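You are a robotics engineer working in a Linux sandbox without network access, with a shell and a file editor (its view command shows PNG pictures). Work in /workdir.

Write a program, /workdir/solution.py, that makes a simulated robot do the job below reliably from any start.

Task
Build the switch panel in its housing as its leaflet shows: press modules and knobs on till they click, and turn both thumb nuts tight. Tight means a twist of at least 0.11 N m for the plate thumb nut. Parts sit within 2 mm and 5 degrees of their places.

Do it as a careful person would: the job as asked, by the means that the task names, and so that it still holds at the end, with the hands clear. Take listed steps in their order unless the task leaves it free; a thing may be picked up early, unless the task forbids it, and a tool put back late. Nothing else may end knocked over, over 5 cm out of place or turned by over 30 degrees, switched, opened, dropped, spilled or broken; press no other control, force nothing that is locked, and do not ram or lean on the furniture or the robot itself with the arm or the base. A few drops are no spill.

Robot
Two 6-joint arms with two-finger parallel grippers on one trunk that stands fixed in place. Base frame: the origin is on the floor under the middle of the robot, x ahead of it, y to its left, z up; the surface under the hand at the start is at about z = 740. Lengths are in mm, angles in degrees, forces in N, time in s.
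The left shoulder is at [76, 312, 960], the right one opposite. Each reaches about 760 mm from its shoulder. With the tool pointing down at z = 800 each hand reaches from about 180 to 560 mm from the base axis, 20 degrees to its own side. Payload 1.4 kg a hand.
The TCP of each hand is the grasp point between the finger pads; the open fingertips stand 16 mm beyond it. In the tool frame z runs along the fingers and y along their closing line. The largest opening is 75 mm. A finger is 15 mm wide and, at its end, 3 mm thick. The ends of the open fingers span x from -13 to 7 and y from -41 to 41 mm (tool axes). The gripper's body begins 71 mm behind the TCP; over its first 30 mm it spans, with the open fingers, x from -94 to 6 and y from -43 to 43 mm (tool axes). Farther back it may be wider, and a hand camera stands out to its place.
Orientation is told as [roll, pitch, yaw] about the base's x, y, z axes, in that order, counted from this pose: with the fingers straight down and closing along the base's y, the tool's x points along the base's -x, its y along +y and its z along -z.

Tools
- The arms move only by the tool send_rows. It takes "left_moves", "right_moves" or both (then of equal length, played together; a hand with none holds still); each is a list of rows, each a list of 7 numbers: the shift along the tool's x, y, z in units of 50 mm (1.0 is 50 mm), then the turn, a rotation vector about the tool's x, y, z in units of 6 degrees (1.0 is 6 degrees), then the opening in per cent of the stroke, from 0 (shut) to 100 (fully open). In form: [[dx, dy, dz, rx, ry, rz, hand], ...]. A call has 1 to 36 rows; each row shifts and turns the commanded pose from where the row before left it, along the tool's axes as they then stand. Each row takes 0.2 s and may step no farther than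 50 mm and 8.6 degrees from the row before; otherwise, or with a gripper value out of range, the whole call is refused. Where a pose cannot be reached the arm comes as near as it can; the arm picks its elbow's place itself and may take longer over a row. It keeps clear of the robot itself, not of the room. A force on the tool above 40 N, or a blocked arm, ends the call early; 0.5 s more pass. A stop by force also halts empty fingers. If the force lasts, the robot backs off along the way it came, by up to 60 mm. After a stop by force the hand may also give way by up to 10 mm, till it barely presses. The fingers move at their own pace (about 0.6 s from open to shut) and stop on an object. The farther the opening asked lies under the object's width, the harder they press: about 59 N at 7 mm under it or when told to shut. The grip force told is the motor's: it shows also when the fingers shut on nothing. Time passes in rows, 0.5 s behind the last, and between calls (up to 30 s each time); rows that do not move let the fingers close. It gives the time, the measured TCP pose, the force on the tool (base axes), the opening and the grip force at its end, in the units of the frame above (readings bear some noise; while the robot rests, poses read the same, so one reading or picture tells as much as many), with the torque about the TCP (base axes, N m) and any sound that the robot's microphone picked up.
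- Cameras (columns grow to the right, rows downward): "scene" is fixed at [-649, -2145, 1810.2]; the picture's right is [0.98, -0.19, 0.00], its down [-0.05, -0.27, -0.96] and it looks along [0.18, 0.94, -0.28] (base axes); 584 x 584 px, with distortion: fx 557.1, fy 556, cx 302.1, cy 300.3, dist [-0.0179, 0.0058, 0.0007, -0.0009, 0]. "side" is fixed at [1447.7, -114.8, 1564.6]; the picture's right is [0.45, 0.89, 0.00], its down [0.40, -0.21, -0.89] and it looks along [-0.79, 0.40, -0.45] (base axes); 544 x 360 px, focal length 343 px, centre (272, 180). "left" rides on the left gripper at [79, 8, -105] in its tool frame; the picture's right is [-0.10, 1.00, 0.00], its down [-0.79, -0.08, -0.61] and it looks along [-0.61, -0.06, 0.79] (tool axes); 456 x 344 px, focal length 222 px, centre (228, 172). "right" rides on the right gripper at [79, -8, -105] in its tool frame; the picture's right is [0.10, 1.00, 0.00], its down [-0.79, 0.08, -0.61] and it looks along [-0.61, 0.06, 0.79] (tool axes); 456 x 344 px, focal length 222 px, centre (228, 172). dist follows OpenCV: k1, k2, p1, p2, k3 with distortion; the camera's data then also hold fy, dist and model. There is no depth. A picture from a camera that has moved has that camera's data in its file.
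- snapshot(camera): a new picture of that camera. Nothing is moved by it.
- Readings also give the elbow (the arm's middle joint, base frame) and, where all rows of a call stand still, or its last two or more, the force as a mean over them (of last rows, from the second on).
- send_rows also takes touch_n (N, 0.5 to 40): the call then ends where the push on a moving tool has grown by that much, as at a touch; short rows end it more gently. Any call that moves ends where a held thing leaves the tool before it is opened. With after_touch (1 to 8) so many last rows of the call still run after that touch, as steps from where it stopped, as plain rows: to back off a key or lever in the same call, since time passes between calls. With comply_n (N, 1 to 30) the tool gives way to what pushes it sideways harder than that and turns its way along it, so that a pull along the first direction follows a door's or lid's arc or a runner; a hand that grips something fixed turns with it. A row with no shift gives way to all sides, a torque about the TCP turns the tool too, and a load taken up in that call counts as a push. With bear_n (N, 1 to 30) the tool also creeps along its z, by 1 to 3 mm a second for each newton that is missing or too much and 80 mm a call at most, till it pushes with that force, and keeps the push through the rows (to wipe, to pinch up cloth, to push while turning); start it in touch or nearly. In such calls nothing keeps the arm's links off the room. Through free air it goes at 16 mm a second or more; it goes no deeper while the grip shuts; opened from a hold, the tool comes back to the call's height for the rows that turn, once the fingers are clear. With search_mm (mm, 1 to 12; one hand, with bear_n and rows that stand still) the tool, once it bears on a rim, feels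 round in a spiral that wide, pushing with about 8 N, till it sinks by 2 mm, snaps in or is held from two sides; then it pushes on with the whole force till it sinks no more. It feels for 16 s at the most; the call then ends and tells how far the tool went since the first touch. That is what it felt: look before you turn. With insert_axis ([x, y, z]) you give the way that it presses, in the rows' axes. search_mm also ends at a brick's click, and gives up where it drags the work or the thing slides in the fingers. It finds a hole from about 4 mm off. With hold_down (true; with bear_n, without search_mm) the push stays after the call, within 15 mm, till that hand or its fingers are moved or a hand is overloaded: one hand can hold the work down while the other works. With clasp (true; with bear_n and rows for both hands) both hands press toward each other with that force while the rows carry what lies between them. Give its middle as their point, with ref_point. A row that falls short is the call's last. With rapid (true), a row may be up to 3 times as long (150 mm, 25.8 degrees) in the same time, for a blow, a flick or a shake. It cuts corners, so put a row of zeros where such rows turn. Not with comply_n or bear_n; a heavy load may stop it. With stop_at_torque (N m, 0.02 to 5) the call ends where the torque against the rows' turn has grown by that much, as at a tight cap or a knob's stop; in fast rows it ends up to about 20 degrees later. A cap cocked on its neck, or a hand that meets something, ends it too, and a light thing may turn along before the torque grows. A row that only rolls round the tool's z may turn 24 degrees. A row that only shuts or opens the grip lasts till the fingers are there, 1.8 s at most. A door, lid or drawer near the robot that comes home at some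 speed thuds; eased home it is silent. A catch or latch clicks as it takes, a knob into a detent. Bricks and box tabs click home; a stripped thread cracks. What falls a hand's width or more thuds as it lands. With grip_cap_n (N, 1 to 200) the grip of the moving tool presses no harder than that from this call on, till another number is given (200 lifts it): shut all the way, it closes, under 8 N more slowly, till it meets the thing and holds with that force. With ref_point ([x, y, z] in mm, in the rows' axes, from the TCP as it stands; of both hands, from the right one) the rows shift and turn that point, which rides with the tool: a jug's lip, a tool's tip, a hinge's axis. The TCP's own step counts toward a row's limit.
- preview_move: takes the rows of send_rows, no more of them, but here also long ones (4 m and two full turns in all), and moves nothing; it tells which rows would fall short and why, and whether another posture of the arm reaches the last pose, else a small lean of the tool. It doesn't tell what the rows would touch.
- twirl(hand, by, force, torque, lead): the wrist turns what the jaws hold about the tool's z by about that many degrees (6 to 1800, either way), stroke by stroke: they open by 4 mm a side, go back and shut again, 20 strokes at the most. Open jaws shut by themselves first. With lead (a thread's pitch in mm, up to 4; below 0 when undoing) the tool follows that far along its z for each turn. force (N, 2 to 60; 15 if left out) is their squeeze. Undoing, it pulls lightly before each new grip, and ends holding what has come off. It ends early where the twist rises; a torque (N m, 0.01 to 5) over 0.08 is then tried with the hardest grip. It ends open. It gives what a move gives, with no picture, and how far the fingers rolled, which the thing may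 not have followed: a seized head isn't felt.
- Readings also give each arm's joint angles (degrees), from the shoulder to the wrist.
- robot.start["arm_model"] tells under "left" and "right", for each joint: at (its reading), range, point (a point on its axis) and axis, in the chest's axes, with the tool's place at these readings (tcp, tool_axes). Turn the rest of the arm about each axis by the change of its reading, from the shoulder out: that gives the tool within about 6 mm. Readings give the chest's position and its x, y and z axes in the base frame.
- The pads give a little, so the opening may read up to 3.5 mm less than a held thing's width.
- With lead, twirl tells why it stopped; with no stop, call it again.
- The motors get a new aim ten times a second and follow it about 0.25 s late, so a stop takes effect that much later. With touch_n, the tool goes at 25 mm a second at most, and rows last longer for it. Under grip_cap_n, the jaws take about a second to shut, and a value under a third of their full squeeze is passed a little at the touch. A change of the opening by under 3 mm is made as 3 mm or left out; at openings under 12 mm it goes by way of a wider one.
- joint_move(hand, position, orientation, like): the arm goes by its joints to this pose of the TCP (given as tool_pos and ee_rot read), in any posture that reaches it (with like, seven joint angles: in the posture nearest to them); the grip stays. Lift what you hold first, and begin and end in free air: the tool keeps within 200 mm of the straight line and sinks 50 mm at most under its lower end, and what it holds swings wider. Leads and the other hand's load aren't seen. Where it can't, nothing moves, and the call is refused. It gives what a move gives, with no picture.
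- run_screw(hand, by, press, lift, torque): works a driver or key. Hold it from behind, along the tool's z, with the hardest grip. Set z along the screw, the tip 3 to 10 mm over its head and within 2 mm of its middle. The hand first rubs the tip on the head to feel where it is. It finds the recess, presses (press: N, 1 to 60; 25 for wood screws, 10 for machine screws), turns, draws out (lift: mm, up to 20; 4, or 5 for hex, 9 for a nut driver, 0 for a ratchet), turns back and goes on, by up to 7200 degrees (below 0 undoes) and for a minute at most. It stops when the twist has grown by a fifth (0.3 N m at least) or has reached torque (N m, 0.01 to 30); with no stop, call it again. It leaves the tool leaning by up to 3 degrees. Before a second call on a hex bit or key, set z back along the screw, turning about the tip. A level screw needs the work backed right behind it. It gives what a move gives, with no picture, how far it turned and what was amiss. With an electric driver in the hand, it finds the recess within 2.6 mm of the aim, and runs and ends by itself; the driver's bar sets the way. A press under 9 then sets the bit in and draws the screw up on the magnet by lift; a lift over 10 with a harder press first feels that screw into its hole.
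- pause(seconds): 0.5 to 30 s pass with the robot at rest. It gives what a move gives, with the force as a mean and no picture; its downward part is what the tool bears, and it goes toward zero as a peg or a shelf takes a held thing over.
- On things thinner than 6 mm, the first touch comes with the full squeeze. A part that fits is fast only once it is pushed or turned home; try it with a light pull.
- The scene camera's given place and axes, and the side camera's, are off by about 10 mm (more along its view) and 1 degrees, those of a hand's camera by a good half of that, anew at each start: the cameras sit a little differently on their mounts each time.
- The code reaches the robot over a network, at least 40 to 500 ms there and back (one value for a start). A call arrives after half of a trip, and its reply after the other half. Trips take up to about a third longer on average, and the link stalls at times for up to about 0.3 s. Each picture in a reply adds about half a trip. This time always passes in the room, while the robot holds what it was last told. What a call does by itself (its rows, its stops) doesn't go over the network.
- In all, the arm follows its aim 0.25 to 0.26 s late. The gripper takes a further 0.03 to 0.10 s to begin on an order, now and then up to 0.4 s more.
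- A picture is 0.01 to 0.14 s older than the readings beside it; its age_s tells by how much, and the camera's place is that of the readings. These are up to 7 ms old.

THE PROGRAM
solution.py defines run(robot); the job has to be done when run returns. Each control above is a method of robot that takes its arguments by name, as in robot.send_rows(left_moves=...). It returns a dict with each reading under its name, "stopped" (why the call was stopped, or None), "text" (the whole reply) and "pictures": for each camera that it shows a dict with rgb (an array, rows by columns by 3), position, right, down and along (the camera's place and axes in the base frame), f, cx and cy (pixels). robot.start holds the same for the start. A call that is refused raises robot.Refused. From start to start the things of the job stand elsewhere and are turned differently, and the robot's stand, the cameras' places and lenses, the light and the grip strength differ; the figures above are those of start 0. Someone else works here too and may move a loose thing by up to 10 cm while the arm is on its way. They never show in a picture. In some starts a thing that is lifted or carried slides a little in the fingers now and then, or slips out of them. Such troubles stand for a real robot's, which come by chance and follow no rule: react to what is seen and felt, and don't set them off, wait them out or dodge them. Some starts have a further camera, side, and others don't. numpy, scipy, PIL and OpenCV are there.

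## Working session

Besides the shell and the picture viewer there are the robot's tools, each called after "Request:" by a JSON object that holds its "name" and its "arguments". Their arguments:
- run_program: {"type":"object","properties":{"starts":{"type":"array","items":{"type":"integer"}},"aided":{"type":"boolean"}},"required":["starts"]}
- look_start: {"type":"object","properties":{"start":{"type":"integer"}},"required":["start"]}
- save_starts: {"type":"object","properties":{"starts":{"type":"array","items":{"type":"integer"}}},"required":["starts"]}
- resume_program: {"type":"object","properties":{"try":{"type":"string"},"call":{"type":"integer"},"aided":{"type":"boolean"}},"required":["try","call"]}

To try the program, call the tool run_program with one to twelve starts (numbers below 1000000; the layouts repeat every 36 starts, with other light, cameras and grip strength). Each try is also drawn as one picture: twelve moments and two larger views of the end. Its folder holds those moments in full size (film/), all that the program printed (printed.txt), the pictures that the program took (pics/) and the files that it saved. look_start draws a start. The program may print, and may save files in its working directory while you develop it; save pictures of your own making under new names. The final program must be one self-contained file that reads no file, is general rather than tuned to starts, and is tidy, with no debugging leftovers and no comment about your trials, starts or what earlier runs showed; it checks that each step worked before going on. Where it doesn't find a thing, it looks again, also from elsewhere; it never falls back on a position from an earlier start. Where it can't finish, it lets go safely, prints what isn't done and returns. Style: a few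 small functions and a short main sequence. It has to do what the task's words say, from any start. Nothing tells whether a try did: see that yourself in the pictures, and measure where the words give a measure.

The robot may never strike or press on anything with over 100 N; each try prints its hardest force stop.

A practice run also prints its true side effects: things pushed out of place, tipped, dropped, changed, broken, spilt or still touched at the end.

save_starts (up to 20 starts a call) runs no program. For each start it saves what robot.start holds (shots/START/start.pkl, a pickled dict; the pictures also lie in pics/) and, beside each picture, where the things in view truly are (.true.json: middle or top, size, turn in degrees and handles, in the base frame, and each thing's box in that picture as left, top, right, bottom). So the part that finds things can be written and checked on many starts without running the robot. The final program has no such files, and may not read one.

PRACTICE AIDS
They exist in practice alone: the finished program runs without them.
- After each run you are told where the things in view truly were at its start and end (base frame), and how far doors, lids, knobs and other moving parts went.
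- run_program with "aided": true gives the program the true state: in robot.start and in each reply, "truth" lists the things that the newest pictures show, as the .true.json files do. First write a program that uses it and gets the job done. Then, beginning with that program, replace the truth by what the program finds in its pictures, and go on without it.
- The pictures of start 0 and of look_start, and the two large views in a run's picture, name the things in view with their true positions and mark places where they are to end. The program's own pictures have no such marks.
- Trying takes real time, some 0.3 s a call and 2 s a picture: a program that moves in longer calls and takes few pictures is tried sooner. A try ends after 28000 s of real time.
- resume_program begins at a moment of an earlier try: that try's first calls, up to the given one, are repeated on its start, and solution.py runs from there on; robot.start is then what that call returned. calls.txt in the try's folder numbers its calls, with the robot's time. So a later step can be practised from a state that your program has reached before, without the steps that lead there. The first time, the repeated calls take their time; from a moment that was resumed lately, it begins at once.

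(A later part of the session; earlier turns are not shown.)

```bash
cd /workdir; cat src/e_find.py src/f_parts.py src/g_setup.py
```

```text
# ---------------------------------------------------------------- finding things

def colour_mask(view, colour):
    """Pixels of that colour, judged against the bench so that light and colour cast drop out."""
    rgb = cv2.GaussianBlur(view.rgb, (0, 0), 0.7) + 4
    r, g, b = np.moveaxis(rgb, 2, 0)
    plain = (view.hidden == 0) & (g > r) & (g > 0.93 * b) & (g < 1.4 * r) & (g > 45)
    bench = np.median(rgb[plain], 0) if plain.sum() > 500 else np.array([100, 115, 105])
    r, g, b = np.moveaxis(rgb / bench * [0.88, 1, 0.91], 2, 0)
    top, low = np.maximum(np.maximum(r, g), b), np.minimum(np.minimum(r, g), b)
    mask = {"red": (r > 1.9 * g) & (r > 1.9 * b),
            "yellow": (g > 1.9 * b) & (r > g) & (r < 1.5 * g),
            "green": (g > 1.5 * r) & (g > 1.25 * b),
            "blue": (b > 1.6 * r) & (b > 1.3 * g),
            "brass": (g > 1.3 * b) & (r > 1.05 * g),
            "steel": (top < 1.3 * low) & (r + b > 1.88 * g) & (top > 0.4),
            "white": (low > 1.05) & (top < 1.2 * low) & (r > 0.95 * g),
            "black": (top < 0.45) & (top < 1.35 * low)}[colour]
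    return mask & (view.hidden == 0)


def within(places, near):
    return (norm(places[:, :2], axis=1) < 950) & (True if near is None else norm(places[:, :2] - near[:2], axis=1) < 130)


def blobs(view, mask, z, smallest, largest, near):
    """Places on the level z of the patches of the mask whose size (mm2) is in the range."""
    mask = cv2.morphologyEx(np.uint8(mask), cv2.MORPH_OPEN, np.ones((3, 3)))
    _, _, stats, centres = cv2.connectedComponentsWithStats(mask)
    places = view.on_level(centres[1:], z)
    areas = stats[1:, 4] * ((places - view.cam[:3, 3]) @ view.cam[:3, 2] / view.f) ** 2
    return places[(areas > smallest) & (areas < largest) & within(places, near)]


def dark_spots(view, z, radius, near):
    """Places on the level z that look like a dark hole of this radius, darker than all round it."""
    grey = cv2.GaussianBlur(view.log.mean(2), (0, 0), 0.8)
    rows, columns = np.nonzero((grey == cv2.erode(grey, np.ones((5, 5)))) & (view.hidden == 0))
    places = view.on_level(np.c_[columns, rows], z)
    ring = grey[view.pixels(view.project(places[:, None] + circle(0, 0, 2.3 * radius, 0, n=12)[:, :3]))]
    depth = np.percentile(ring, 15, axis=1) - grey[rows, columns]
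    return places[(depth > 15) & within(places, near) & (norm(places - view.cam[:3, 3], axis=1) < 350)]


def fill(view, mask, T, points):
    """Share of the shown points of a thing that lie in the mask."""
    uv = view.project(apply(T, points))
    shown = view.shows(uv)
    return mask[view.pixels(uv)][shown].mean() if shown.mean() > 0.3 else 0


def pin_down(view, guess, model, reach, yaws, spread, judge=lambda T: 1):
    """Searches round the guess, coarse then fine. Returns the best score (0 to 1) and pose."""
    pixel = norm(guess[:3, 3] - view.cam[:3, 3]) / view.f
    step, best = max(2 * pixel, 1.5), (0, guess)
    shifts = grid(*[span(r, step) for r in reach])
    for T in view.sweep(guess, model, shifts, yaws, 1.6, 4):
        T = view.sweep(T, model, grid(*[span(min(r, 1.5 * step), step / 2) for r in reach]), blur=1)[0]
        T, share, hits = view.fit(T, model, spread, (3, 2, 2, 1.5), pose(guess[:3, 3], T[:3, :3]))
        best = max(best, (share * judge(T) * (hits > 20), T), key=lambda b: b[0])
    return best


# ---------------------------------------------------------------- the parts
# The housing's origin is the middle of its top face; each part's is the middle of its underside.

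HOUSING_TOP = BENCH + 43
SLOTS = {"blue": (34, -31), "white": (34, 0), "black": (34, 31),
         "green": (-34, -31), "yellow": (-34, 0), "red": (-34, 31)}
DIMMERS = ("yellow", "blue", "black")
STUDS = ((0, 60), (0, -60))


class Part:
    """A loose part; called with the eye's place, it gives its edge model.

    seat: where it belongs in the housing; rim: how far over that it first meets its counterpart;
    drop: how far it sinks from there at least once it has entered; size: its width between the
    fingers; room: how much wider they open; tips: where on it they end (x, z); sure: the score
    that a sighting needs; solids: boxes that stand for it; weight: in N; swing: how far the hand
    turns it either way; place and score: where it was last seen, from the housing, and how well.
    """

    drop, weight, swing, is_round = 6, 0, 0, False
    place, score, fitted = None, 0, False

    def __call__(self, eye):
        edges = self.edges(eye)
        return edges if self.is_round else edges[in_sight(eye, edges[:, :3], self.solids)]

    def grasp(self, lean):
        """The tool's pose on the part."""
        tips = finger_corners(0, 1)[0] * [1, 0, 1]
        return hand_at(np.r_[self.tips[0], 0, self.tips[1]] - apply(hand_at((0, 0, 0), 0, lean), tips), 0, lean)


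class Module(Part):
    size, room, rim, tips, sure = 20.1, 25, 24.8, (-1, 27.4), 0.5
    BOXES = [(0, 0, 41.2, 22.7, 0, 24.8), (0, 0, 48, 27, 24.8, 25.8), (0, 0, 31.5, 21.2, 25.8, 36)]
    EDGES = np.vstack([box_edges(box) for box in BOXES])

    def __init__(self, colour):
        self.name, self.colour, self.seat = f"{colour} module", colour, (*SLOTS[colour], -24.8)
        self.solids = self.BOXES + [(0, 0, 8, 8, 36, 49) if colour in DIMMERS else (0, 0, 24, 14, 36, 40.5)]

    def edges(self, eye):
        return self.EDGES

    def spot(self, view, near=None):
        mask, core = colour_mask(view, self.colour), grid(span(18, 6), span(9, 6), np.arange(4, 25, 5))
        return [pin_down(view, pose([*p[:2], BENCH]), self, (22, 14, 5), span(90, 10),
                         (30, 30, 3, 0.5, 0.5, 15), lambda T: fill(view, mask, T, core))
                for p in blobs(view, mask, BENCH + 20, 250, 4500, near)]


class Plate(Part):
    name, seat = "cover plate", (0, 0, 2.3)
    size, room, rim, tips, sure, weight = 69, 6, 13.5, (-2, 5.5), 0.65, 1.4
    EDGES = np.vstack([rectangle(0, 0, 150, 150, z, 0, 10) for z in (0, 3)] + [box_edges((0, 0, 12.6, 69.8, 3, 14.9))]
                      + [rectangle(x, y, 33.5, 22.4, 3, 0, 4) for x, y in SLOTS.values()]
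                      + [circle(x, y, 2.8, 3, 0, 8) for x, y in STUDS])
    solids = ([(x, 0, a, 150, 0, 3) for x, a in ((-62.9, 24.2), (0, 34.5), (62.9, 24.2))] + [(0, 0, 12.6, 69.8, 3, 14.9)]
              + [(0, y, 150, b, 0, 3) for y, b in ((-58.6, 32.8), (-15.5, 8.6), (15.5, 8.6), (58.6, 32.8))])

    def edges(self, eye):
        return self.EDGES

    def spot(self, view, near=None):
        mask, face = colour_mask(view, "brass"), grid([-60, -10, 60], span(60, 30), [3])
        return [pin_down(view, pose([*p[:2], BENCH + 12]), self, (50, 40, 4), span(40, 5),
                         (60, 60, 5, 1, 1, 10), lambda T: fill(view, mask, T, face))
                for p in blobs(view, mask, BENCH + 15, 2500, 40000, near)]


class Knob(Part):
    size, room, rim, tips, sure, is_round, drop = 23.2, 14, 11, (-2, 7.5), 0.72, True, 5
    solids = [(0, 0, 24, 24, 0, 17)]

    def __init__(self, colour):
        self.name, self.colour, self.seat = f"{colour} knob", colour, (*SLOTS[colour], 14.3)

    def edges(self, eye):
        return drum_edges(eye, 12.35, 0, 17.7, 4.5)

    def spot(self, view, near=None):
        mask, core = colour_mask(view, self.colour), grid(span(7, 7), span(7, 7), [2, 8, 14])
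        return [pin_down(view, pose([*p[:2], BENCH + 8]), self, (14, 10, 9), (0,),
                         (20, 20, 4, 0.3, 0.3, 0.1), lambda T: fill(view, mask, T, core))
                for p in blobs(view, mask, BENCH + 17, 250, 1100, near)]


class Nut(Part):
    name = "thumb nut"
    size, room, rim, tips, sure, is_round, drop, swing = 17.4, 14, 10.5, (-2, 6.5), 0.68, True, 3.6, 40
    solids = [(0, 0, 19, 19, 4.7, 14), (0, 0, 11, 11, 0, 4.7)]

    def __init__(self, stud):
        self.seat = (*stud, 5.2)

    def edges(self, eye):
        return np.vstack([drum_edges(eye, 9.7, 4.3, 14.2, 0.5), circle(0, 0, 2.65, 14.2, 1, 10)])

    def spot(self, view, near=None):
        mask, face = colour_mask(view, "steel"), circle(0, 0, 6.2, 14, n=12)[:, :3]
        found = [pose(p - [0, 0, 14]) for p in dark_spots(view, BENCH + 22, 2.6, near)]
        return [pin_down(view, T, self, (10, 6, 9), (0,), (20, 20, 4, 0.3, 0.3, 0.1),
                         lambda T: fill(view, mask, T, face))
                for T in found if fill(view, mask, T, face) > 0.8]


class Panel:
    """The housing with what has been fitted so far; called with the eye's place, its edge model."""

    OUTLINE = np.vstack([line((-56, s * 73.2, 0), (56, s * 73.2, 0), 0, 14, 0) for s in (1, -1)]
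                        + [line((s * 73.1, -68, 2.2), (s * 73.1, 68, 2.2), 0, 16, 0) for s in (1, -1)]
                        + [line((s * 62, t * 73.1, 2.2), (s * 71, t * 73.1, 2.2), 0, 4, 0) for s, t in grid([1, -1], [1, -1])])
    COVERED = np.vstack([rectangle(0, 0, 150.9, 150.7, z, 0, 14) for z in (2.3, 5.2)]
                        + [rectangle(0, 0, 12.7, 69.8, z, 0, 4) for z in (5.2, 17.1)])

    def __init__(self):
        self.modules, self.plate = [Module(colour) for colour in SLOTS], Plate()
        self.nuts, self.knobs = [Nut(stud) for stud in STUDS], [Knob(colour) for colour in DIMMERS]
        self.parts = self.modules + [self.plate] + self.nuts + self.knobs

    def __call__(self, eye):
        edges, foot = ([self.COVERED], (34.1, 21.7, 5.2)) if self.plate.fitted else ([self.OUTLINE], (49, 27.2, 1.5))
        for module in self.modules:
            x, y, _ = module.seat
            if module.fitted:
                edges += [rectangle(x, y, *foot, 0, 4), rectangle(x, y, 32.1, 20.5, 12.5, 0, 4)]
            else:
                edges.append(rectangle(x, y, 42.7, 23.7, 0, 1))
        solids = [(0, 0, 146, 146, -43, 0)] + [(x, y, 5, 5, 0, 15) for x, y in STUDS]
        solids += [box + np.r_[part.seat[:2], 0, 0, part.seat[2], part.seat[2]]
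                   for part in self.parts if part.fitted for box in part.solids]
        edges = np.vstack(edges)
        return edges[in_sight(eye, edges[:, :3], solids)]


# ---------------------------------------------------------------- calibration

def find_mount(arm):
    """Where the camera really sits, from the open fingers in its picture."""
    view = View(arm.robot.snapshot(camera=arm.side)["pictures"][arm.side], np.eye(4))

    def model(eye):
        return finger_edges(arm.width)
    told = inv(arm.told_mount)
    T = view.sweep(told, model, grid(span(16, 1), span(16, 1), span(24, 1.5)), blur=2)[0]
    T, share, _ = view.fit(T, model, (10, 10, 10, 0.4, 0.4, 0.4), (3, 2, 2, 1.5), told)
    arm.mount = inv(T)
    return share > 0.7


def fit_offsets(arm, sightings, housing):
    """Joint offsets, and the housing's pose, that agree with all sightings of the housing."""
    def errors(x):
        H = upright([x[6], x[7], HOUSING_TOP], x[8])
        gaps = [gap(arm.chain(q + x[:6])[0] @ seen, H) * [1, 1, 1, 3, 3, 3] for q, seen in sightings]
        return np.r_[np.concatenate(gaps), x[:6] / [0.3, 1, 1, 3, 1, 3]]
    x = least_squares(errors, np.r_[arm.offset, housing[:2, 3], yaw_of(housing)], loss="soft_l1").x
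    arm.offset = x[:6]
    return upright([x[6], x[7], HOUSING_TOP], x[8])


def calibrate(arm, panel):
    """Finds the housing and, from several sides of it, how far the readings are off."""
    s, sightings, housing = (1 if arm.side == "left" else -1), [], None
    note("mount", find_mount(arm))

    def sight(guess, reach, yaws):
        view = arm.look()
        score, T = pin_down(view, guess, panel, reach, yaws, (60, 60, 30, 6, 6, 6))
        if score > 0.8:
            sightings.append((arm.link.copy(), inv(arm.pose) @ T))
            return fit_offsets(arm, sightings, T)
        return housing

    for x, y, yaw in ((440, 110, -25), (400, 20, -10), (470, 200, -20), (460, 0, -40)):
        if housing is None:
            arm.move(hand_at((x, s * y, 920), s * yaw, 18), rest=4)
            housing = sight(pose(arm.pose[:3, 3] * [1, 1, 0] + [*rot([0, 0, s * yaw])[:2, 0] * 150, HOUSING_TOP]),
                            (110, 110, 15), span(8, 4))
    if housing is None:
        raise Failed("the housing was not found")
    for x, y, z, yaw, lean in ((-70, 50, 100, -55, 25), (-70, 10, 90, -15, 28), (-60, 40, 80, 5, 38), (-30, 20, 70, -20, 42)):
        goal = hand_at(apply(housing, (x, s * y, z)), s * yaw, lean)
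        while not arm.reaches(goal):
            goal = moved(goal, (-10, s * 5, 0))
        arm.move(goal, rest=4)
        housing = sight(housing, (10, 10, 6), (0,))
    arm.housing = housing
    note("calibrated", arm.side, len(sightings), arm.offset, housing[:3, 3], yaw_of(housing))
```

```bash
cd /workdir; cat src/h_handle.py src/i_fit.py
```

```text
# ---------------------------------------------------------------- picking

SURVEY = {"left": ((330, 230, 960, 0, 5), (430, 260, 960, 0, 28), (420, 120, 930, -25, 15),
                   (400, 330, 940, -25, 15), (330, 110, 940, 20, 10), (480, 150, 930, 15, 30)),
          "right": ((380, -120, 880, 0, 0), (420, -100, 930, 25, 15), (360, -30, 900, -15, 5),
                    (470, -170, 890, 0, 25), (350, -200, 900, 20, 5))}


def rise(arm, z=860):
    if arm.pose[2, 3] < z - 5:
        arm.move(moved(arm.pose, (0, 0, z - arm.pose[2, 3])), step=20, rest=2, push=0)


def park(arm):
    goal = hand_at((300, 330 if arm.side == "left" else -330, 950))
    if norm(gap(goal, arm.pose)) > 30:
        rise(arm, 880)
        arm.grip = 100.0
        arm.move(goal)


def sole(arms, arm):
    """Gets the other arm out of this one's way."""
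    for other in arms:
        if other is not arm:
            park(other)
    return arm


def sightings(arm, panel, parts, expected=None):
    """Takes a picture; for each part, by how much it scored over `sure`, and its place."""
    view = arm.look()
    view.hide(apply(arm.housing, grid([-73, 73], [-73, 73], [-43, 2])))
    for part in panel.parts:
        if part.fitted:
            view.hide_part(arm.housing @ pose(part.seat), part)
    found, near = [], None if expected is None else expected[:3, 3]
    for part in parts:
        seen, wish = part.spot(view, near), apply(arm.housing, part.seat) if near is None else near
        if part is panel.plate and near is not None:
            seen.append(pin_down(view, expected, part, (3, 3, 3), (0,), (3, 3, 3, 0.5, 0.5, 1)))
        score, T = max(seen, default=(0, np.eye(4)),
                       key=lambda f: min(f[0], part.sure + 0.12) - norm(f[1][:3, 3] - wish) / 1000)
        found.append((score - part.sure, inv(arm.housing) @ upright(T[:3, 3], (yaw_of(T) + 90) % 180 - 90)))
    return found


def survey(arm, panel, parts):
    """Looks from one place after another until all the parts have been seen well."""
    arm.grip = 100.0
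    for x, y, z, yaw, lean in SURVEY[arm.side]:
        parts = [part for part in parts if part.score < 0.12]
        if parts:
            arm.move(hand_at((x, y, z), yaw, lean))
            for part, (score, place) in zip(parts, sightings(arm, panel, parts)):
                if score > part.score:
                    part.score, part.place = score, place
                    note("survey", part.name, score, place[:3, 3], yaw_of(place))


def search(arms, panel, part):
    """Looks for a part that is not where it was, first on the side where it was."""
    side = "left" if part.place is not None and part.place[1, 3] > -30 else "right"
    part.score, part.place = 0, None
    for arm in sorted(arms, key=lambda a: a.side != side):
        if part.score < 0.12:
            survey(sole(arms, arm), panel, [part])
    if part.place is None:
        raise Failed(f"the {part.name} was not found")


def facing(arm, part, place):
    """The part's pose in the base frame; a round one is turned to face the shoulder."""
    T = arm.housing @ place
    x, y = T[:2, 3] - arm.points[0, :2]
    return T @ upright((0, 0, 0), np.degrees(np.arctan2(y, x)) - yaw_of(T)) if part.is_round else T


def seat_of(arm, part):
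    return facing(arm, part, pose(part.seat))


def choose_lean(arm, part):
    """The steepest hand that reaches both the part and its seat without stretching the arm."""
    seat = seat_of(arm, part)
    places = [facing(arm, part, part.place), seat @ upright((0, 0, part.rim + 20))]
    places += [seat @ upright((0, 0, 0), s * part.swing) for s in (1, -1)]
    for elbow, leans in ((44, (32, 35, 38, 41, 44)), (32, (44, 47)), (27, (47, 50, 53, 56))):
        for lean in leans:
            if all(arm.reaches(T @ part.grasp(lean), elbow) for T in places):
                return lean
    return 57


def choose_arm(arms, part):
    return min(arms, key=lambda a: (choose_lean(a, part), norm(seat_of(a, part)[:3, 3] - a.points[0])))


def approach(arm, panel, part):
    """Brings the open fingers round the part, looking on the way. False if it is not where it was."""
    arm.anchor()
    arm.grip = 100.0
    for height in (65, 30, 0):
        grasp, T = part.grasp(choose_lean(arm, part)), facing(arm, part, part.place)
        goal = moved(T @ grasp, T[:3, 0] * -0.4 * height + [0, 0, height])
        if height:
            arm.move(goal)
        else:
            arm.grip = min(100.0, (part.size + part.room) / 0.75)
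            arm.move(moved(goal, (0, 0, 30)), moved(goal, (0, 0, 20)), step=10)
            n = arm.settle(goal, (2, part.room / 6, 3, 2, 2, 2), height=16)
            arm.land(goal, (0, 0, 0), -1)
            note("down", n, gap(arm.pose, goal), "lean", choose_lean(arm, part))
            arm.settle(goal, (1.5, 1, 2, 1.5, 2, 1.5))
        part.score, place = sightings(arm, panel, [part], T)[0]
        note("spot", height, part.score, gap(place, part.place))
        if part.score <= 0:
            return False
        jump, part.place = norm(gap(place, part.place)[:3]), place
        if jump > 8 + height / 2:
            return False
    note("settle", arm.settle(facing(arm, part, part.place) @ grasp, (1, 0.7, 1.2, 1.5, 2, 1)))
    return True


def holds(arm, part):
    return abs(arm.width - part.size) < 2.5


def pick(arms, panel, part):
    """Takes the part from wherever it lies now and lifts it. Returns the arm that holds it."""
    for _ in range(6):
        if part.score <= 0:
            search(arms, panel, part)
        arm = sole(arms, choose_arm(arms, part))
        if approach(arm, panel, part):
            arm.held = inv(arm.pose) @ facing(arm, part, part.place)
            arm.jaws(0, grip_cap_n=200)
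            note("shut", arm.side, arm.width)
            if holds(arm, part):
                arm.weight = part.weight
                rise(arm, 875)
                return arm
            arm.jaws(part.size + part.room)
            arm.held = None
        rise(arm)
    raise Failed(f"the {part.name} could not be picked up")


def let_go(arm, part):
    arm.held, arm.weight = None, 0
    arm.jaws(part.size + 8)
    back = arm.pose[:3, 0] * [1, 1, 0]
    arm.move(moved(arm.pose, 5 * back + [0, 0, 25]), moved(arm.pose, 20 * back + [0, 0, 60]), step=10, push=0)


def put_back(arm, part):
    """Sets the held part down where it was taken from."""
    goal = facing(arm, part, part.place) @ inv(arm.held)
    rise(arm, 875)
    arm.move(moved(goal, (0, 0, 875 - goal[2, 3])), moved(goal, (0, 0, 20)), step=25)
    arm.settle(goal, height=12)
    arm.land(goal, (0, 0, 0), 2)
    let_go(arm, part)


# ---------------------------------------------------------------- fitting

CLICKS = {"snap", "click"}


def find_panel(arm, view, panel):
    """Updates where the housing is, as this arm's readings have it here."""
    prior = upright(arm.housing[:3, 3], yaw_of(arm.housing))
    share, T = pin_down(view, prior, panel, (3, 3, 3), (0,), (3, 3, 3, 0.5, 0.5, 0.5))
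    if share > 0.5:
        arm.housing = T
    return share, gap(T, prior)


def rehearse(arm, panel, part):
    """Measures the housing with the empty hand held as it will hold the part over it."""
    arm.grip = 100.0
    goal = seat_of(arm, part) @ pose((0, 0, part.rim + 20)) @ part.grasp(choose_lean(arm, part))
    arm.move(moved(goal, (-25, 0, 25)), goal)
    for _ in range(2):
        arm.settle(goal, (2, 2, 3, 2, 2, 2))
        note("rehearse", *find_panel(arm, arm.look(), panel), gap(arm.pose, goal))
    rise(arm, 875)


def measure(arm, panel, part):
    """Looks at the held part and, unless that covers it, at the panel; updates where they are."""
    if not holds(arm, part):
        raise Slipped
    view, guess = arm.look(), arm.pose @ arm.held
    score, T = pin_down(view, guess, part, (3, 3, 3), (0,), (1, 1, 1, 0.3, 0.3, 0.3))
    arm.held = inv(arm.pose) @ T
    view.hide_part(T, part)
    seen = find_panel(arm, view, panel) if part is not panel.plate else ()
    note("measure", score, gap(T, guess), *seen, "off", off_seat(arm, part))


def off_seat(arm, part):
    """How far the held part is off its seat, along the seat's axes."""
    seat = seat_of(arm, part)
    return (gap(arm.pose @ arm.held, seat).reshape(2, 3) @ seat[:3, :3]).ravel()


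def over_seat(arm, part, x, y, z):
    """The tool pose that has the held part this far off its seat."""
    return seat_of(arm, part) @ pose((x, y, z)) @ inv(arm.held)


def height_on_axis(arm, part, T):
    """How far off the seat's axis, and how high over the seat, the line of sight to a round part passes.

    A picture tells that far better than it tells the part's distance.
    """
    eye, p = apply(inv(seat_of(arm, part)), [(arm.pose @ arm.mount)[:3, 3], T[:3, 3]])
    ray = p - eye
    p = p - ray * (p[:2] @ ray[:2]) / (ray[:2] @ ray[:2])
    note("  axis", norm(p[:2]), p[2])
    return norm(p[:2]), p[2]


def bear(arm, part, x, y):
    """Lands the part on the rim and bears on it lightly. Returns the aim that does so."""
    at = arm.held[:3, 3]
    aim = arm.land(over_seat(arm, part, x, y, part.rim), at, 2) + arm.load(arm.angles, (0, 0, -3), at)
    note("  landed", off_seat(arm, part) - [0, 0, part.rim, 0, 0, 0])
    arm.send([aim], 2)
    return aim


def peck(arm, panel, part, x, y):
    """Whether a round part slides onto its pin at this spot."""
    bear(arm, part, x, y)
    note("  peck", off_seat(arm, part) - [0, 0, part.rim, 0, 0, 0])
    housing = arm.housing
    measure(arm, panel, part)
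    aside, height = height_on_axis(arm, part, arm.pose @ arm.held)
    near = norm(off_seat(arm, part)[:2]) < 5
    arm.housing = housing
    return near and aside < 2 and height < part.rim - part.drop


def stir(arm, panel, part, x, y):
    """Whether a flat part drops in at this spot as it is stirred on the rim, harder each turn."""
    aim, q = bear(arm, part, x, y), arm.angles
    for turn in range(7):
        off = off_seat(arm, part)
        note("  stir", turn, off - [0, 0, part.rim, 0, 0, 0])
        if off[2] < part.rim - part.drop:
            return True
        if norm(off[:2]) > 5 or turn == 6:
            return False
        a = (turn + np.arange(1, 9) / 8) * 2 * np.pi
        radius = 0.8 + 0.55 * a / (2 * np.pi)
        arm.send([aim + arm.load(q, f, arm.held[:3, 3]) for f in np.c_[radius * np.cos(a), radius * np.sin(a), 0 * a]], 0)


def enter(arm, panel, part):
    """Starts the held part into or onto its counterpart, trying round the place seen."""
    arm.move(over_seat(arm, part, -25, 0, part.rim + 40), over_seat(arm, part, 0, 0, part.rim + 16), step=25)
    measure(arm, panel, part)
    spots = np.array([(0, 0), (-1, 0), (1, 0), (0, 0.7), (0, -0.7), (-2, 0), (2, 0), (0, 0)])
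    for x, y in 2 * spots if part.is_round else spots + (0.5, 0):
        at = arm.held[:3, 3]
        arm.move(over_seat(arm, part, x, y, part.rim + 8), push=0)
        n = arm.settle(over_seat(arm, part, x, y, part.rim), (1, 1, 2.5, 1, 1.5, 1), at, 6)
        measure(arm, panel, part)
        m = arm.settle(over_seat(arm, part, x, y, part.rim), (0.5, 0.4, 2.5, 1, 1.5, 0.7), at, 4.5)
        note("settled", x, y, n, m, off_seat(arm, part))
        if (peck if part.is_round else stir)(arm, panel, part, x, y):
            return True
    return False


def relax(arm):
    """Takes the load off the arm without moving the tool."""
    for _ in range(2):
        arm.send([arm.aim_for(arm.angles, np.zeros(6))], 2)


def press(arm, part, pushes):
    """Slides the part home and presses, push after push, until it clicks. Returns how high it stayed."""
    arm.heard, arm.weight = set(), 0
    x, y = off_seat(arm, part)[:2] + [0.6, 0]
    goal = over_seat(arm, part, x, y, 0)
    arm.move(goal, step=4, push=3)
    q = arm.solve(goal, arm.angles)[0]
    for push in pushes:
        note("  press", push, off_seat(arm, part), arm.force, arm.heard)
        if arm.heard & CLICKS:
            break
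        arm.send([arm.aim_for(q, arm.heading) + arm.load(q, (0, 0, -push), arm.held[:3, 3])], 3)
    height = off_seat(arm, part)[2]
    arm.send([arm.aim_for(q, np.zeros(6))], 3)
    relax(arm)
    note("pressed", height, off_seat(arm, part), arm.heard)
    return height


def click_home(arm, panel, part):
    press(arm, part, (8, 13, 18, 23, 28, 32))
    return bool(arm.heard & CLICKS)


def lay_down(arm, panel, part):
    return press(arm, part, (5, 9)) < 3


def is_down(arm, panel, nut):
    """Whether the picture shows the nut at the foot of its stud."""
    view, seat = arm.look(), seat_of(arm, nut)
    score, T = pin_down(view, seat, nut, (3, 3, 6), (0,), (2, 2, 5, 0.3, 0.3, 0.3))
    view.hide_part(T, nut)
    note("is_down", score, *find_panel(arm, view, panel))
    aside, height = height_on_axis(arm, nut, T)
    return score > 0.5 and aside < 2.5 and height < 1.8


def stroke(arm, nut, hold, grip):
    """Takes a new hold of the nut and turns it on; yields the twist read after every 20 degrees."""
    arm.jaws(nut.size + 15)
    arm.move(*map(hold, range(-30, nut.swing + 1, 10)), push=0)
    arm.settle(hold(nut.swing), (2, 2, 2.5, 3, 3, 4), tries=5)
    arm.jaws(0, grip_cap_n=grip)
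    for angle in range(nut.swing - 20, -nut.swing - 1, -20):
        if holds(arm, nut) and arm.move(hold(angle + 10), hold(angle), push=1, turn=5.1, rest=2):
            yield arm.moment[2] + np.cross(arm.pose[:3, 3] - seat_of(arm, nut)[:3, 3], arm.force)[2] / 1000
    note("  stroke", grip, arm.width, gap(arm.pose, hold(angle)), arm.band[1:4], arm.centre[1:4])
    arm.move(arm.pose, push=0, rest=1)


def screw_down(arm, panel, nut):
    """Runs the nut down stroke by stroke, until the twist has risen well over that of idle turning."""
    lean, seat = choose_lean(arm, nut), seat_of(arm, nut)

    def hold(angle):
        return seat @ upright((0, 0, -1.5), angle) @ nut.grasp(lean)
    arm.move(*[seat @ upright((0, 0, 5), -a) @ inv(arm.held) for a in range(0, nut.swing + 1, 10)], push=2, turn=5.1)
    relax(arm)
    arm.held, twists, grip = None, [], 30
    for _ in range(50):
        for twist in stroke(arm, nut, hold, grip):
            twists.append(twist)
            rises = np.sort(twists) - min(np.median(twists), 0.17)
            if len(rises) > 8 and rises[-2] > 0.18:
                note("  tight", np.array(twists[-8:]) * 10)
                relax(arm)
                arm.jaws(nut.size + 15)
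                arm.move(moved(hold(0), (0, 0, 10)), push=0)
                return is_down(arm, panel, nut)
        note("     ", np.array(twists[-4:]) * 10)
        if twists and max(twists[-4:]) > np.median(twists) + 0.1:
            grip = min(grip + 7, 51)
    return False


def fit(arms, panel, part):
    """Fits one part; after a mishap it starts over."""
    secure = {Plate: lay_down, Nut: screw_down}.get(type(part), click_home)
    for _ in range(4):
        note("=====", part.name)
        if part.score <= 0:
            search(arms, panel, part)
        if part is panel.plate:
            rehearse(sole(arms, choose_arm(arms, part)), panel, part)
        arm = pick(arms, panel, part)
        try:
            part.fitted = enter(arm, panel, part) and secure(arm, panel, part)
        except Slipped:
            note("SLIPPED")
            part.score = 0
        if part.fitted or arm.held is None or not holds(arm, part):
            let_go(arm, part)
        else:
            put_back(arm, part)
        if part.fitted:
            return
    raise Failed(f"the {part.name} is not in its place")
```

```bash
cd /workdir; cat dev/m1.py dev/m2.py dev/hooks.py dev/build.sh dev/resume.py dev/brief.sh dev/last.py dev/sub.py dev/lib.py; sh dev/brief.sh 029_start169
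```

```text
def run(robot):
    arms, panel = [Arm(robot, "left"), Arm(robot, "right")], Panel()
    try:
        for arm in reversed(arms):
            calibrate(sole(arms, arm), panel)
            survey(arm, panel, panel.parts)
        for part in panel.parts:
            fit(arms, panel, part)
            checkpoint(arms, panel)
    except Failed as problem:
        print("Not done:", problem)
    finally:
        save(*arms, panel)
    for arm in arms:
        park(arm)
    print(NOW[0])
def run(robot):
    *arms,panel=restore(robot)
    try:
        for part in panel.parts:
            if not part.fitted:
                fit(arms, panel, part)
                checkpoint(arms, panel)
    except Failed as problem:
        print("Not done:", problem)
    finally:
        save(*arms, panel)
    for arm in arms:
        park(arm)
import pickle
np.set_printoptions(precision=1,suppress=True,linewidth=200)
LOG=[];NOTES=[];SENDS=[];NOW=[0,0]
def dump():
    pickle.dump(LOG,open('log.pkl','wb'));pickle.dump(SENDS,open('sends.pkl','wb'));open('notes.txt','w').write('\n'.join(NOTES)+'\n')
def note(*a):
    NOTES.append('%4d %3d '%(NOW[0],len(LOG)-1)+' '.join('%.2f'%x if isinstance(x,(float,np.floating)) else re.sub(r'\s+',' ',str(x)).replace('[ ','[') for x in a))
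def P(x,y,z,yaw=0,lean=0): return hand_at((x,y,z),yaw,lean)
_look=Arm.look
def look(self,tag=''):
    v=_look(self);LOG.append(dict(tag=tag,side=self.side,rgb=np.uint8(v.rgb),cam=v.cam,mount=self.mount,width=self.width,link=self.link.copy(),offset=self.offset.copy(),housing=self.housing,held=self.held,time=self.reply['time']));return v
Arm.look=look
_send=Arm.send
def send(self,aims,rest=2,**o):
    q0,a0=self.q.copy(),self.aim.copy();r=_send(self,aims,rest,**o);NOW[0]=self.reply['time']
    SENDS.append(dict(side=self.side,q0=q0,a0=a0,aims=aims,rest=rest,q=self.q.copy(),heading=self.heading.copy(),band=self.band.copy(),centre=self.centre.copy(),force=self.force,moment=self.moment,time=NOW[0],width=self.width))
    if not r: note('STOP',str(self.reply['stopped'])[:110],self.force)
    if 'out of reach' in self.reply['text']: note('REACH')
    h=re.findall('heard: .*',self.reply['text'])
    if h: note('   ',h)
    return r
Arm.send=send
def truth(robot,name):
    T=robot.snapshot(camera='side' if 'side' in robot.start['pictures'] else 'scene').get('truth',[])
    return [(t['centre'],t['yaw'],t['tilt'],t['foot_top_z']) for t in T if t['name'].startswith(name)]
def sound(arm): return [l for l in arm.reply['text'].split('\n') if not l.startswith(('left','right','time','chest'))]
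def state(arm): return {k:getattr(arm,k) for k in ('offset','link','band','centre','heading','grip','aim','command','mount','told_mount','housing','held','weight','zero','points','axes','home','limits')}
def save(L,R,panel):
    dump();pickle.dump(dict(left=state(L),right=state(R),fitted=sum(p.fitted for p in panel.parts)),open('state.pkl','wb'))

def checkpoint(arms,panel):
    n=sum(p.fitted for p in panel.parts)
    pickle.dump(dict(left=state(arms[0]),right=state(arms[1]),fitted=n,time=NOW[0],places=[(p.place,p.score) for p in panel.parts]),open('state%d.pkl'%n,'wb'))
#!/bin/sh
# usage: build.sh experiment.py
cat /workdir/src/[a-y]_*.py /workdir/dev/hooks.py "$1" > /workdir/solution.py
"""usage: resume.py run experiment.py [n fitted] -> solution.py with that run's saved state; prints the call to resume at"""
import sys,base64,glob,pickle
run,exp=sys.argv[1:3];n=sys.argv[3] if len(sys.argv)>3 else ''
raw=open(f'/workdir/runs/{run}/state{n}.pkl','rb').read();blob=base64.b64encode(raw).decode()
src=''.join(open(f).read() for f in sorted(glob.glob('/workdir/src/[a-y]_*.py')))+open('/workdir/dev/hooks.py').read()
src+=f'''
import base64
STATE=pickle.loads(base64.b64decode("{blob}"))
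def restore(robot):
    arms=[]
    for side in ('left','right'):
        a=Arm.__new__(Arm);a.weight=0;a.__dict__.update(STATE[side]);a.robot,a.side,a.heard=robot,side,set();a.read(robot.start);arms.append(a)
    panel=Panel()
    for p in panel.parts[:STATE.get('fitted',6)]: p.fitted=True
    for p,(place,score) in zip(panel.parts,STATE.get('places',[])): p.place,p.score=place,score
    return arms+[panel]
'''
open('/workdir/solution.py','w').write(src+open(exp).read())
t=pickle.loads(raw).get('time',1e9)
print([l for l in open(f'/workdir/runs/{run}/calls.txt') if 'send_rows' in l and float(l.split()[1])<t+.4][-1])
#!/bin/sh
# notes without the idle strokes
awk '/  stroke|^ *[0-9]+ +-?[0-9]+   *\[/{n++; keep[n%4]=$0; next} {if(n){print "   ..." n/2 " strokes"; for(i=n-3;i<=n;i++) if(i>0) print keep[i%4]; n=0} print}' /workdir/runs/$1/notes.txt | cut -c1-160
from lib import *
V=logviews(sys.argv[1]);ks=[int(k) for k in sys.argv[2].split(',')];b=[int(k) for k in sys.argv[3].split(',')] if len(sys.argv)>3 else (0,0,456,344);s=float(sys.argv[4]) if len(sys.argv)>4 else 1
sheet([flip(np.uint8(V[k].rgb[:,:,::-1])) for k in ks],'../v/a.png',int(1830//((b[2]-b[0])*s)),s,b,[k%len(V) for k in ks])
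def sub(p,*pairs):
    p='/workdir/'+p;s=open(p).read()
    for a,b in pairs:
        assert a in s,(p,a)
        s=s.replace(a,b)
    open(p,'w').write(s)
import glob,pickle,sys,time
for f in sorted(glob.glob('/workdir/src/[a-y]_*.py')): exec(compile(open(f).read(),f,'exec'))
from data import *
np.set_printoptions(precision=2,suppress=True,linewidth=190)
def drawm(view,T,model,s=2,col=(0,255,255),out=None,mask=False):
    if out is None:
        im=np.uint8(view.rgb[:,:,::-1]).copy()
        if mask: im[view.hidden>0]=im[view.hidden>0]//2+np.uint8([60,0,60])
        out=cv2.resize(im,None,fx=s,fy=s,interpolation=cv2.INTER_CUBIC)
    if T is not None:
      for p in view.project(apply(T,view.edges_of(T,model)[:,:3])):
        if np.abs(p).max()<2000: cv2.circle(out,tuple(np.int32(((p+0.5)*s-0.5)*16)),14,col,-1,16,4)
    return out
def flip(im): return cv2.rotate(im,cv2.ROTATE_180)
def crop(view,T,model,s=4,half=40,z=15,**k):
    im=cv2.copyMakeBorder(drawm(view,T,model,s,**k),half*s,half*s,half*s,half*s,0)
    c=np.int32(np.clip(view.project(apply(T,[0,0,z])),0,view.size-1)*s)
    return flip(im[c[1]:c[1]+2*half*s,c[0]:c[0]+2*half*s])
def logviews(run):
    out=[]
    for d in pickle.load(open(f'../runs/{run}/log.pkl','rb')):
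        if isinstance(d,dict) and 'rgb' in d:
            v=View(dict(rgb=d['rgb'],f=222.4,cx=228,cy=172),d['cam'],d['mount'],d['width']);v.d=d;v.tool=d['cam']@inv(d['mount']);out.append(v)
    return out
def bundle(items,make,p0,psd,spread,its=5,reach=2):
    """items: [view,T,extra]; make(p,extra)->model(eye); returns p"""
    p=np.array(p0,float);m=len(p);T0=[i[1] for i in items]
    for it in range(its):
        N=m+6*len(items);A=np.zeros((N,N));b=np.zeros(N);res=[]
        for i,(v,T,x) in enumerate(items):
            eye=apply(inv(T),v.cam[:3,3]);E,vis=make(p,x,eye);n,off,sh=v.match(T,E,reach);ok=~np.isnan(off)&vis;uv=v.project(apply(T,E[:,:3]))
            def f(z):
                E2=make(p+z[:m],x,eye)[0]
                return ((v.project(apply(moved(T,z[m:m+3],z[m+3:]),E2[:,:3]))-uv)*n).sum(1)[ok] if len(E2)==len(E) else np.zeros(ok.sum())
            J=np.array([f(e*1e-4)/1e-4 for e in np.eye(m+6)]).T;r=off[ok];w=1/(1+(r/.4)**2)/.4**2;k=np.r_[0:m,m+6*i:m+6+6*i]
            A[np.ix_(k,k)]+=J.T@(J*w[:,None]);b[k]+=J.T@(w*r);res.append(np.median(np.abs(r)))
            pw=1/np.array(spread)**2;A[k[m:],k[m:]]+=pw;g=gap(T0[i],T);b[k[m:]]+=pw*g
        pw=1/np.array(psd)**2;A[:m,:m]+=np.diag(pw);b[:m]+=pw*(p0-p)
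        x=np.linalg.solve(A,b);p+=x[:m]
        for i,z in enumerate(items): z[1]=moved(z[1],x[m+6*i:m+3+6*i],x[m+3+6*i:m+6+6*i])
    print('res',np.median(res),np.max(res),'\np',p,'\nsd',np.sqrt(np.diag(inv(A))[:m]));return p
def hits(v,T,model,s=4,box=None):
    out=cv2.resize(np.uint8(v.rgb[:,:,::-1]),None,fx=s,fy=s,interpolation=cv2.INTER_CUBIC)
    E=v.edges_of(T,model);n,off,sh=v.match(T,E,1.5);uv=v.project(apply(T,E[:,:3]))
    for p,o,k in zip(uv,off,sh):
        if k: cv2.circle(out,tuple(np.int32(((p+0.5)*s-0.5)*16)),26,(255,0,255) if np.isnan(o) else (0,255,255) if abs(o)<.5 else (0,0,255),-1,16,4)
    out=flip(out)
    return out if box is None else out[box[1]*s:box[3]*s,box[0]*s:box[2]*s]
def logarm(run,side):
    a=Arm.__new__(Arm);a.__dict__.update(pickle.load(open(f'../runs/{run}/state.pkl','rb'))[side]);a.side=side;return a
def sends(run): return pickle.load(open(f'../runs/{run}/sends.pkl','rb'))
   0  -1 ===== thumb nut
 648   0 spot 65 0.19 [3.3 -4.5 2.4 -0.2 0. 1. ]
 651   1 spot 30 0.21 [-1.3 0. 0.6 0. 0. 0. ]
 656   1 down 1 [-0.9 0.5 0.9 0.2 0.9 -0. ] lean 32
 656   2 spot 0 0.23 [-1. 0.5 0.4 -0. -0. -0. ]
 656   2 settle 0
 659   2 shut left 16.60
 664   3 measure 0.97 [0.3 0. -0.1 -0. -0. -0. ] 0.73 [-0.2 -0.7 -0.2 0.1 0. -0.5] off [-1.2 3.2 25.1 0.5 0.1 0.4]
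 668   4 measure 0.97 [0.2 -0.1 -0.1 -0. -0. 0. ] 0.70 [0.3 -0.2 -0.1 0.1 -0.1 -0. ] off [1.5 0.2 16.5 -0.4 -0.2 -0. ]
 668   4 settled 0.00 0.00 1 0 [1.5 0.2 16.5 -0.4 -0.2 -0. ]
 670   4  landed [-0.1 0.2 1.1 -0.4 0.3 -0. ]
 672   4  peck [-2.6 0.1 -5.8 -0.4 1.1 -0. ]
 672   5 measure 0.91 [-0. 0. 0.1 -0. -0.1 0. ] 0.70 [-0.1 0.6 -0.9 0. -0.1 -0. ] off [-2.3 -0.4 5.9 -0.3 1.1 -0.1]
 672   5  axis 0.44 4.65
   ...25 strokes
1182   5  stroke 30 16.90 [-1.3 -1.2 -1. 0.1 -0. -0.1] [1.4 0.9 0.8] [0. -0.4 0.5]
1184   5   [1.4 1.6 1.1 1.5]
1204   5  stroke 30 17.60 [-2.2 -0.3 -1.8 -0. 0.3 -0.2] [1.4 0.9 0.8] [0. -0.4 0.6]
1205   5   [1.1 1.3 3.3 1.4]
1218   5  tight [1.6 1.1 1.5 1.1 1.3 3.3 1.4 4.5]
1225   6 is_down 0.89 0.72 [0.1 -0.6 1.9 -0. -0.1 0.5]
1225   6  axis 0.81 -0.17
1231   6 ===== thumb nut
1235   7 spot 65 0.23 [8.9 -56.1 2.3 0. 0.1 1.1]
1240   8 spot 65 0.23 [-1.6 0.8 1. 0. -0. 0. ]
1242   9 spot 30 0.30 [0.4 -0.2 -0.5 -0. 0. -0. ]
1248   9 down 1 [-0.4 1.1 1.1 0.1 0.5 -0.1] lean 44
1249  10 spot 0 -0.68 [-482.3 25. -750.2 0. -0. 0. ]
1264  12 survey thumb nut 0.32 [-128.3 -96.8 -37.3] -0.55
1272  13 spot 65 0.25 [-1.8 -6.7 4.5 0. -0.2 0.6]
1274  14 spot 30 0.27 [-0.9 -0.3 0.4 -0. 0. -0. ]
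1280  14 down 1 [0.1 -1.4 1.9 -0.3 0.2 -0.3] lean 44
1283  15 spot 0 -0.68 [-481.7 25.3 -750.4 0. -0. 0. ]
1297  17 survey thumb nut 0.30 [-130. -97.9 -34.8] -0.55
1306  18 spot 65 0.19 [-0.3 -4.6 2.7 0. -0.2 0.6]
1309  19 spot 30 0.25 [-1.1 -0.5 0.1 -0. 0. -0. ]
1314  19 down 1 [-0.7 -0. 1. 0.1 0.6 -0.3] lean 44
1314  20 spot 0 -0.68 [-481.4 24.6 -750.7 0. -0. 0. ]
1329  22 survey thumb nut 0.30 [-128.2 -97. -37.1] -0.55
1337  23 spot 65 0.23 [-2.7 -5.3 5.1 0. -0.2 0.6]
1339  24 spot 30 0.25 [0.4 -1.4 -0.5 -0. 0. -0. ]
1345  24 down 1 [0.4 -0.5 2.7 -0.1 -0.1 -0. ] lean 44
1348  25 spot 0 -0.09 [-20.1 17.6 4.1 0. -0. 0. ]
1362  27 survey thumb nut 0.32 [-128.5 -97.3 -37.1] -0.55
1371  28 spot 65 0.25 [-1.6 -6.2 4.3 0. -0.2 0.6]
1373  29 spot 30 0.19 [-1.6 0.1 0.6 -0. 0. -0. ]
1379  29 down 1 [-0.1 -0.7 1.3 0. 0.4 -0.4] lean 44
1379  30 spot 0 -0.68 [-481. 24.9 -750.6 0. -0. 0. ]
```

```bash
cd /workdir/dev; python last.py 029_start169 9,10,15,25 0,0,456,344 2; cat data.py | head -40
```

```text
import pickle,sys,cv2,numpy as np
sys.path.insert(0,'..');from tools_view import sheet
def load(run):
    L=pickle.load(open(f'../runs/{run}/log.pkl','rb'));out=[];st=L[0][2];last=st
    for h,T,r in L[1:]:
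        if 'time' in r: last=r
        if r['pictures']: out.append(dict(h=h,pic=r['pictures'][h],read=last,truth=r.get('truth'),cmd=T))
    return st,out
def upr(rgb): return cv2.rotate(rgb[:,:,::-1].copy(),cv2.ROTATE_180)
RUNS=['010_start%d'%s for s in(3,40,61,79,122)]
```

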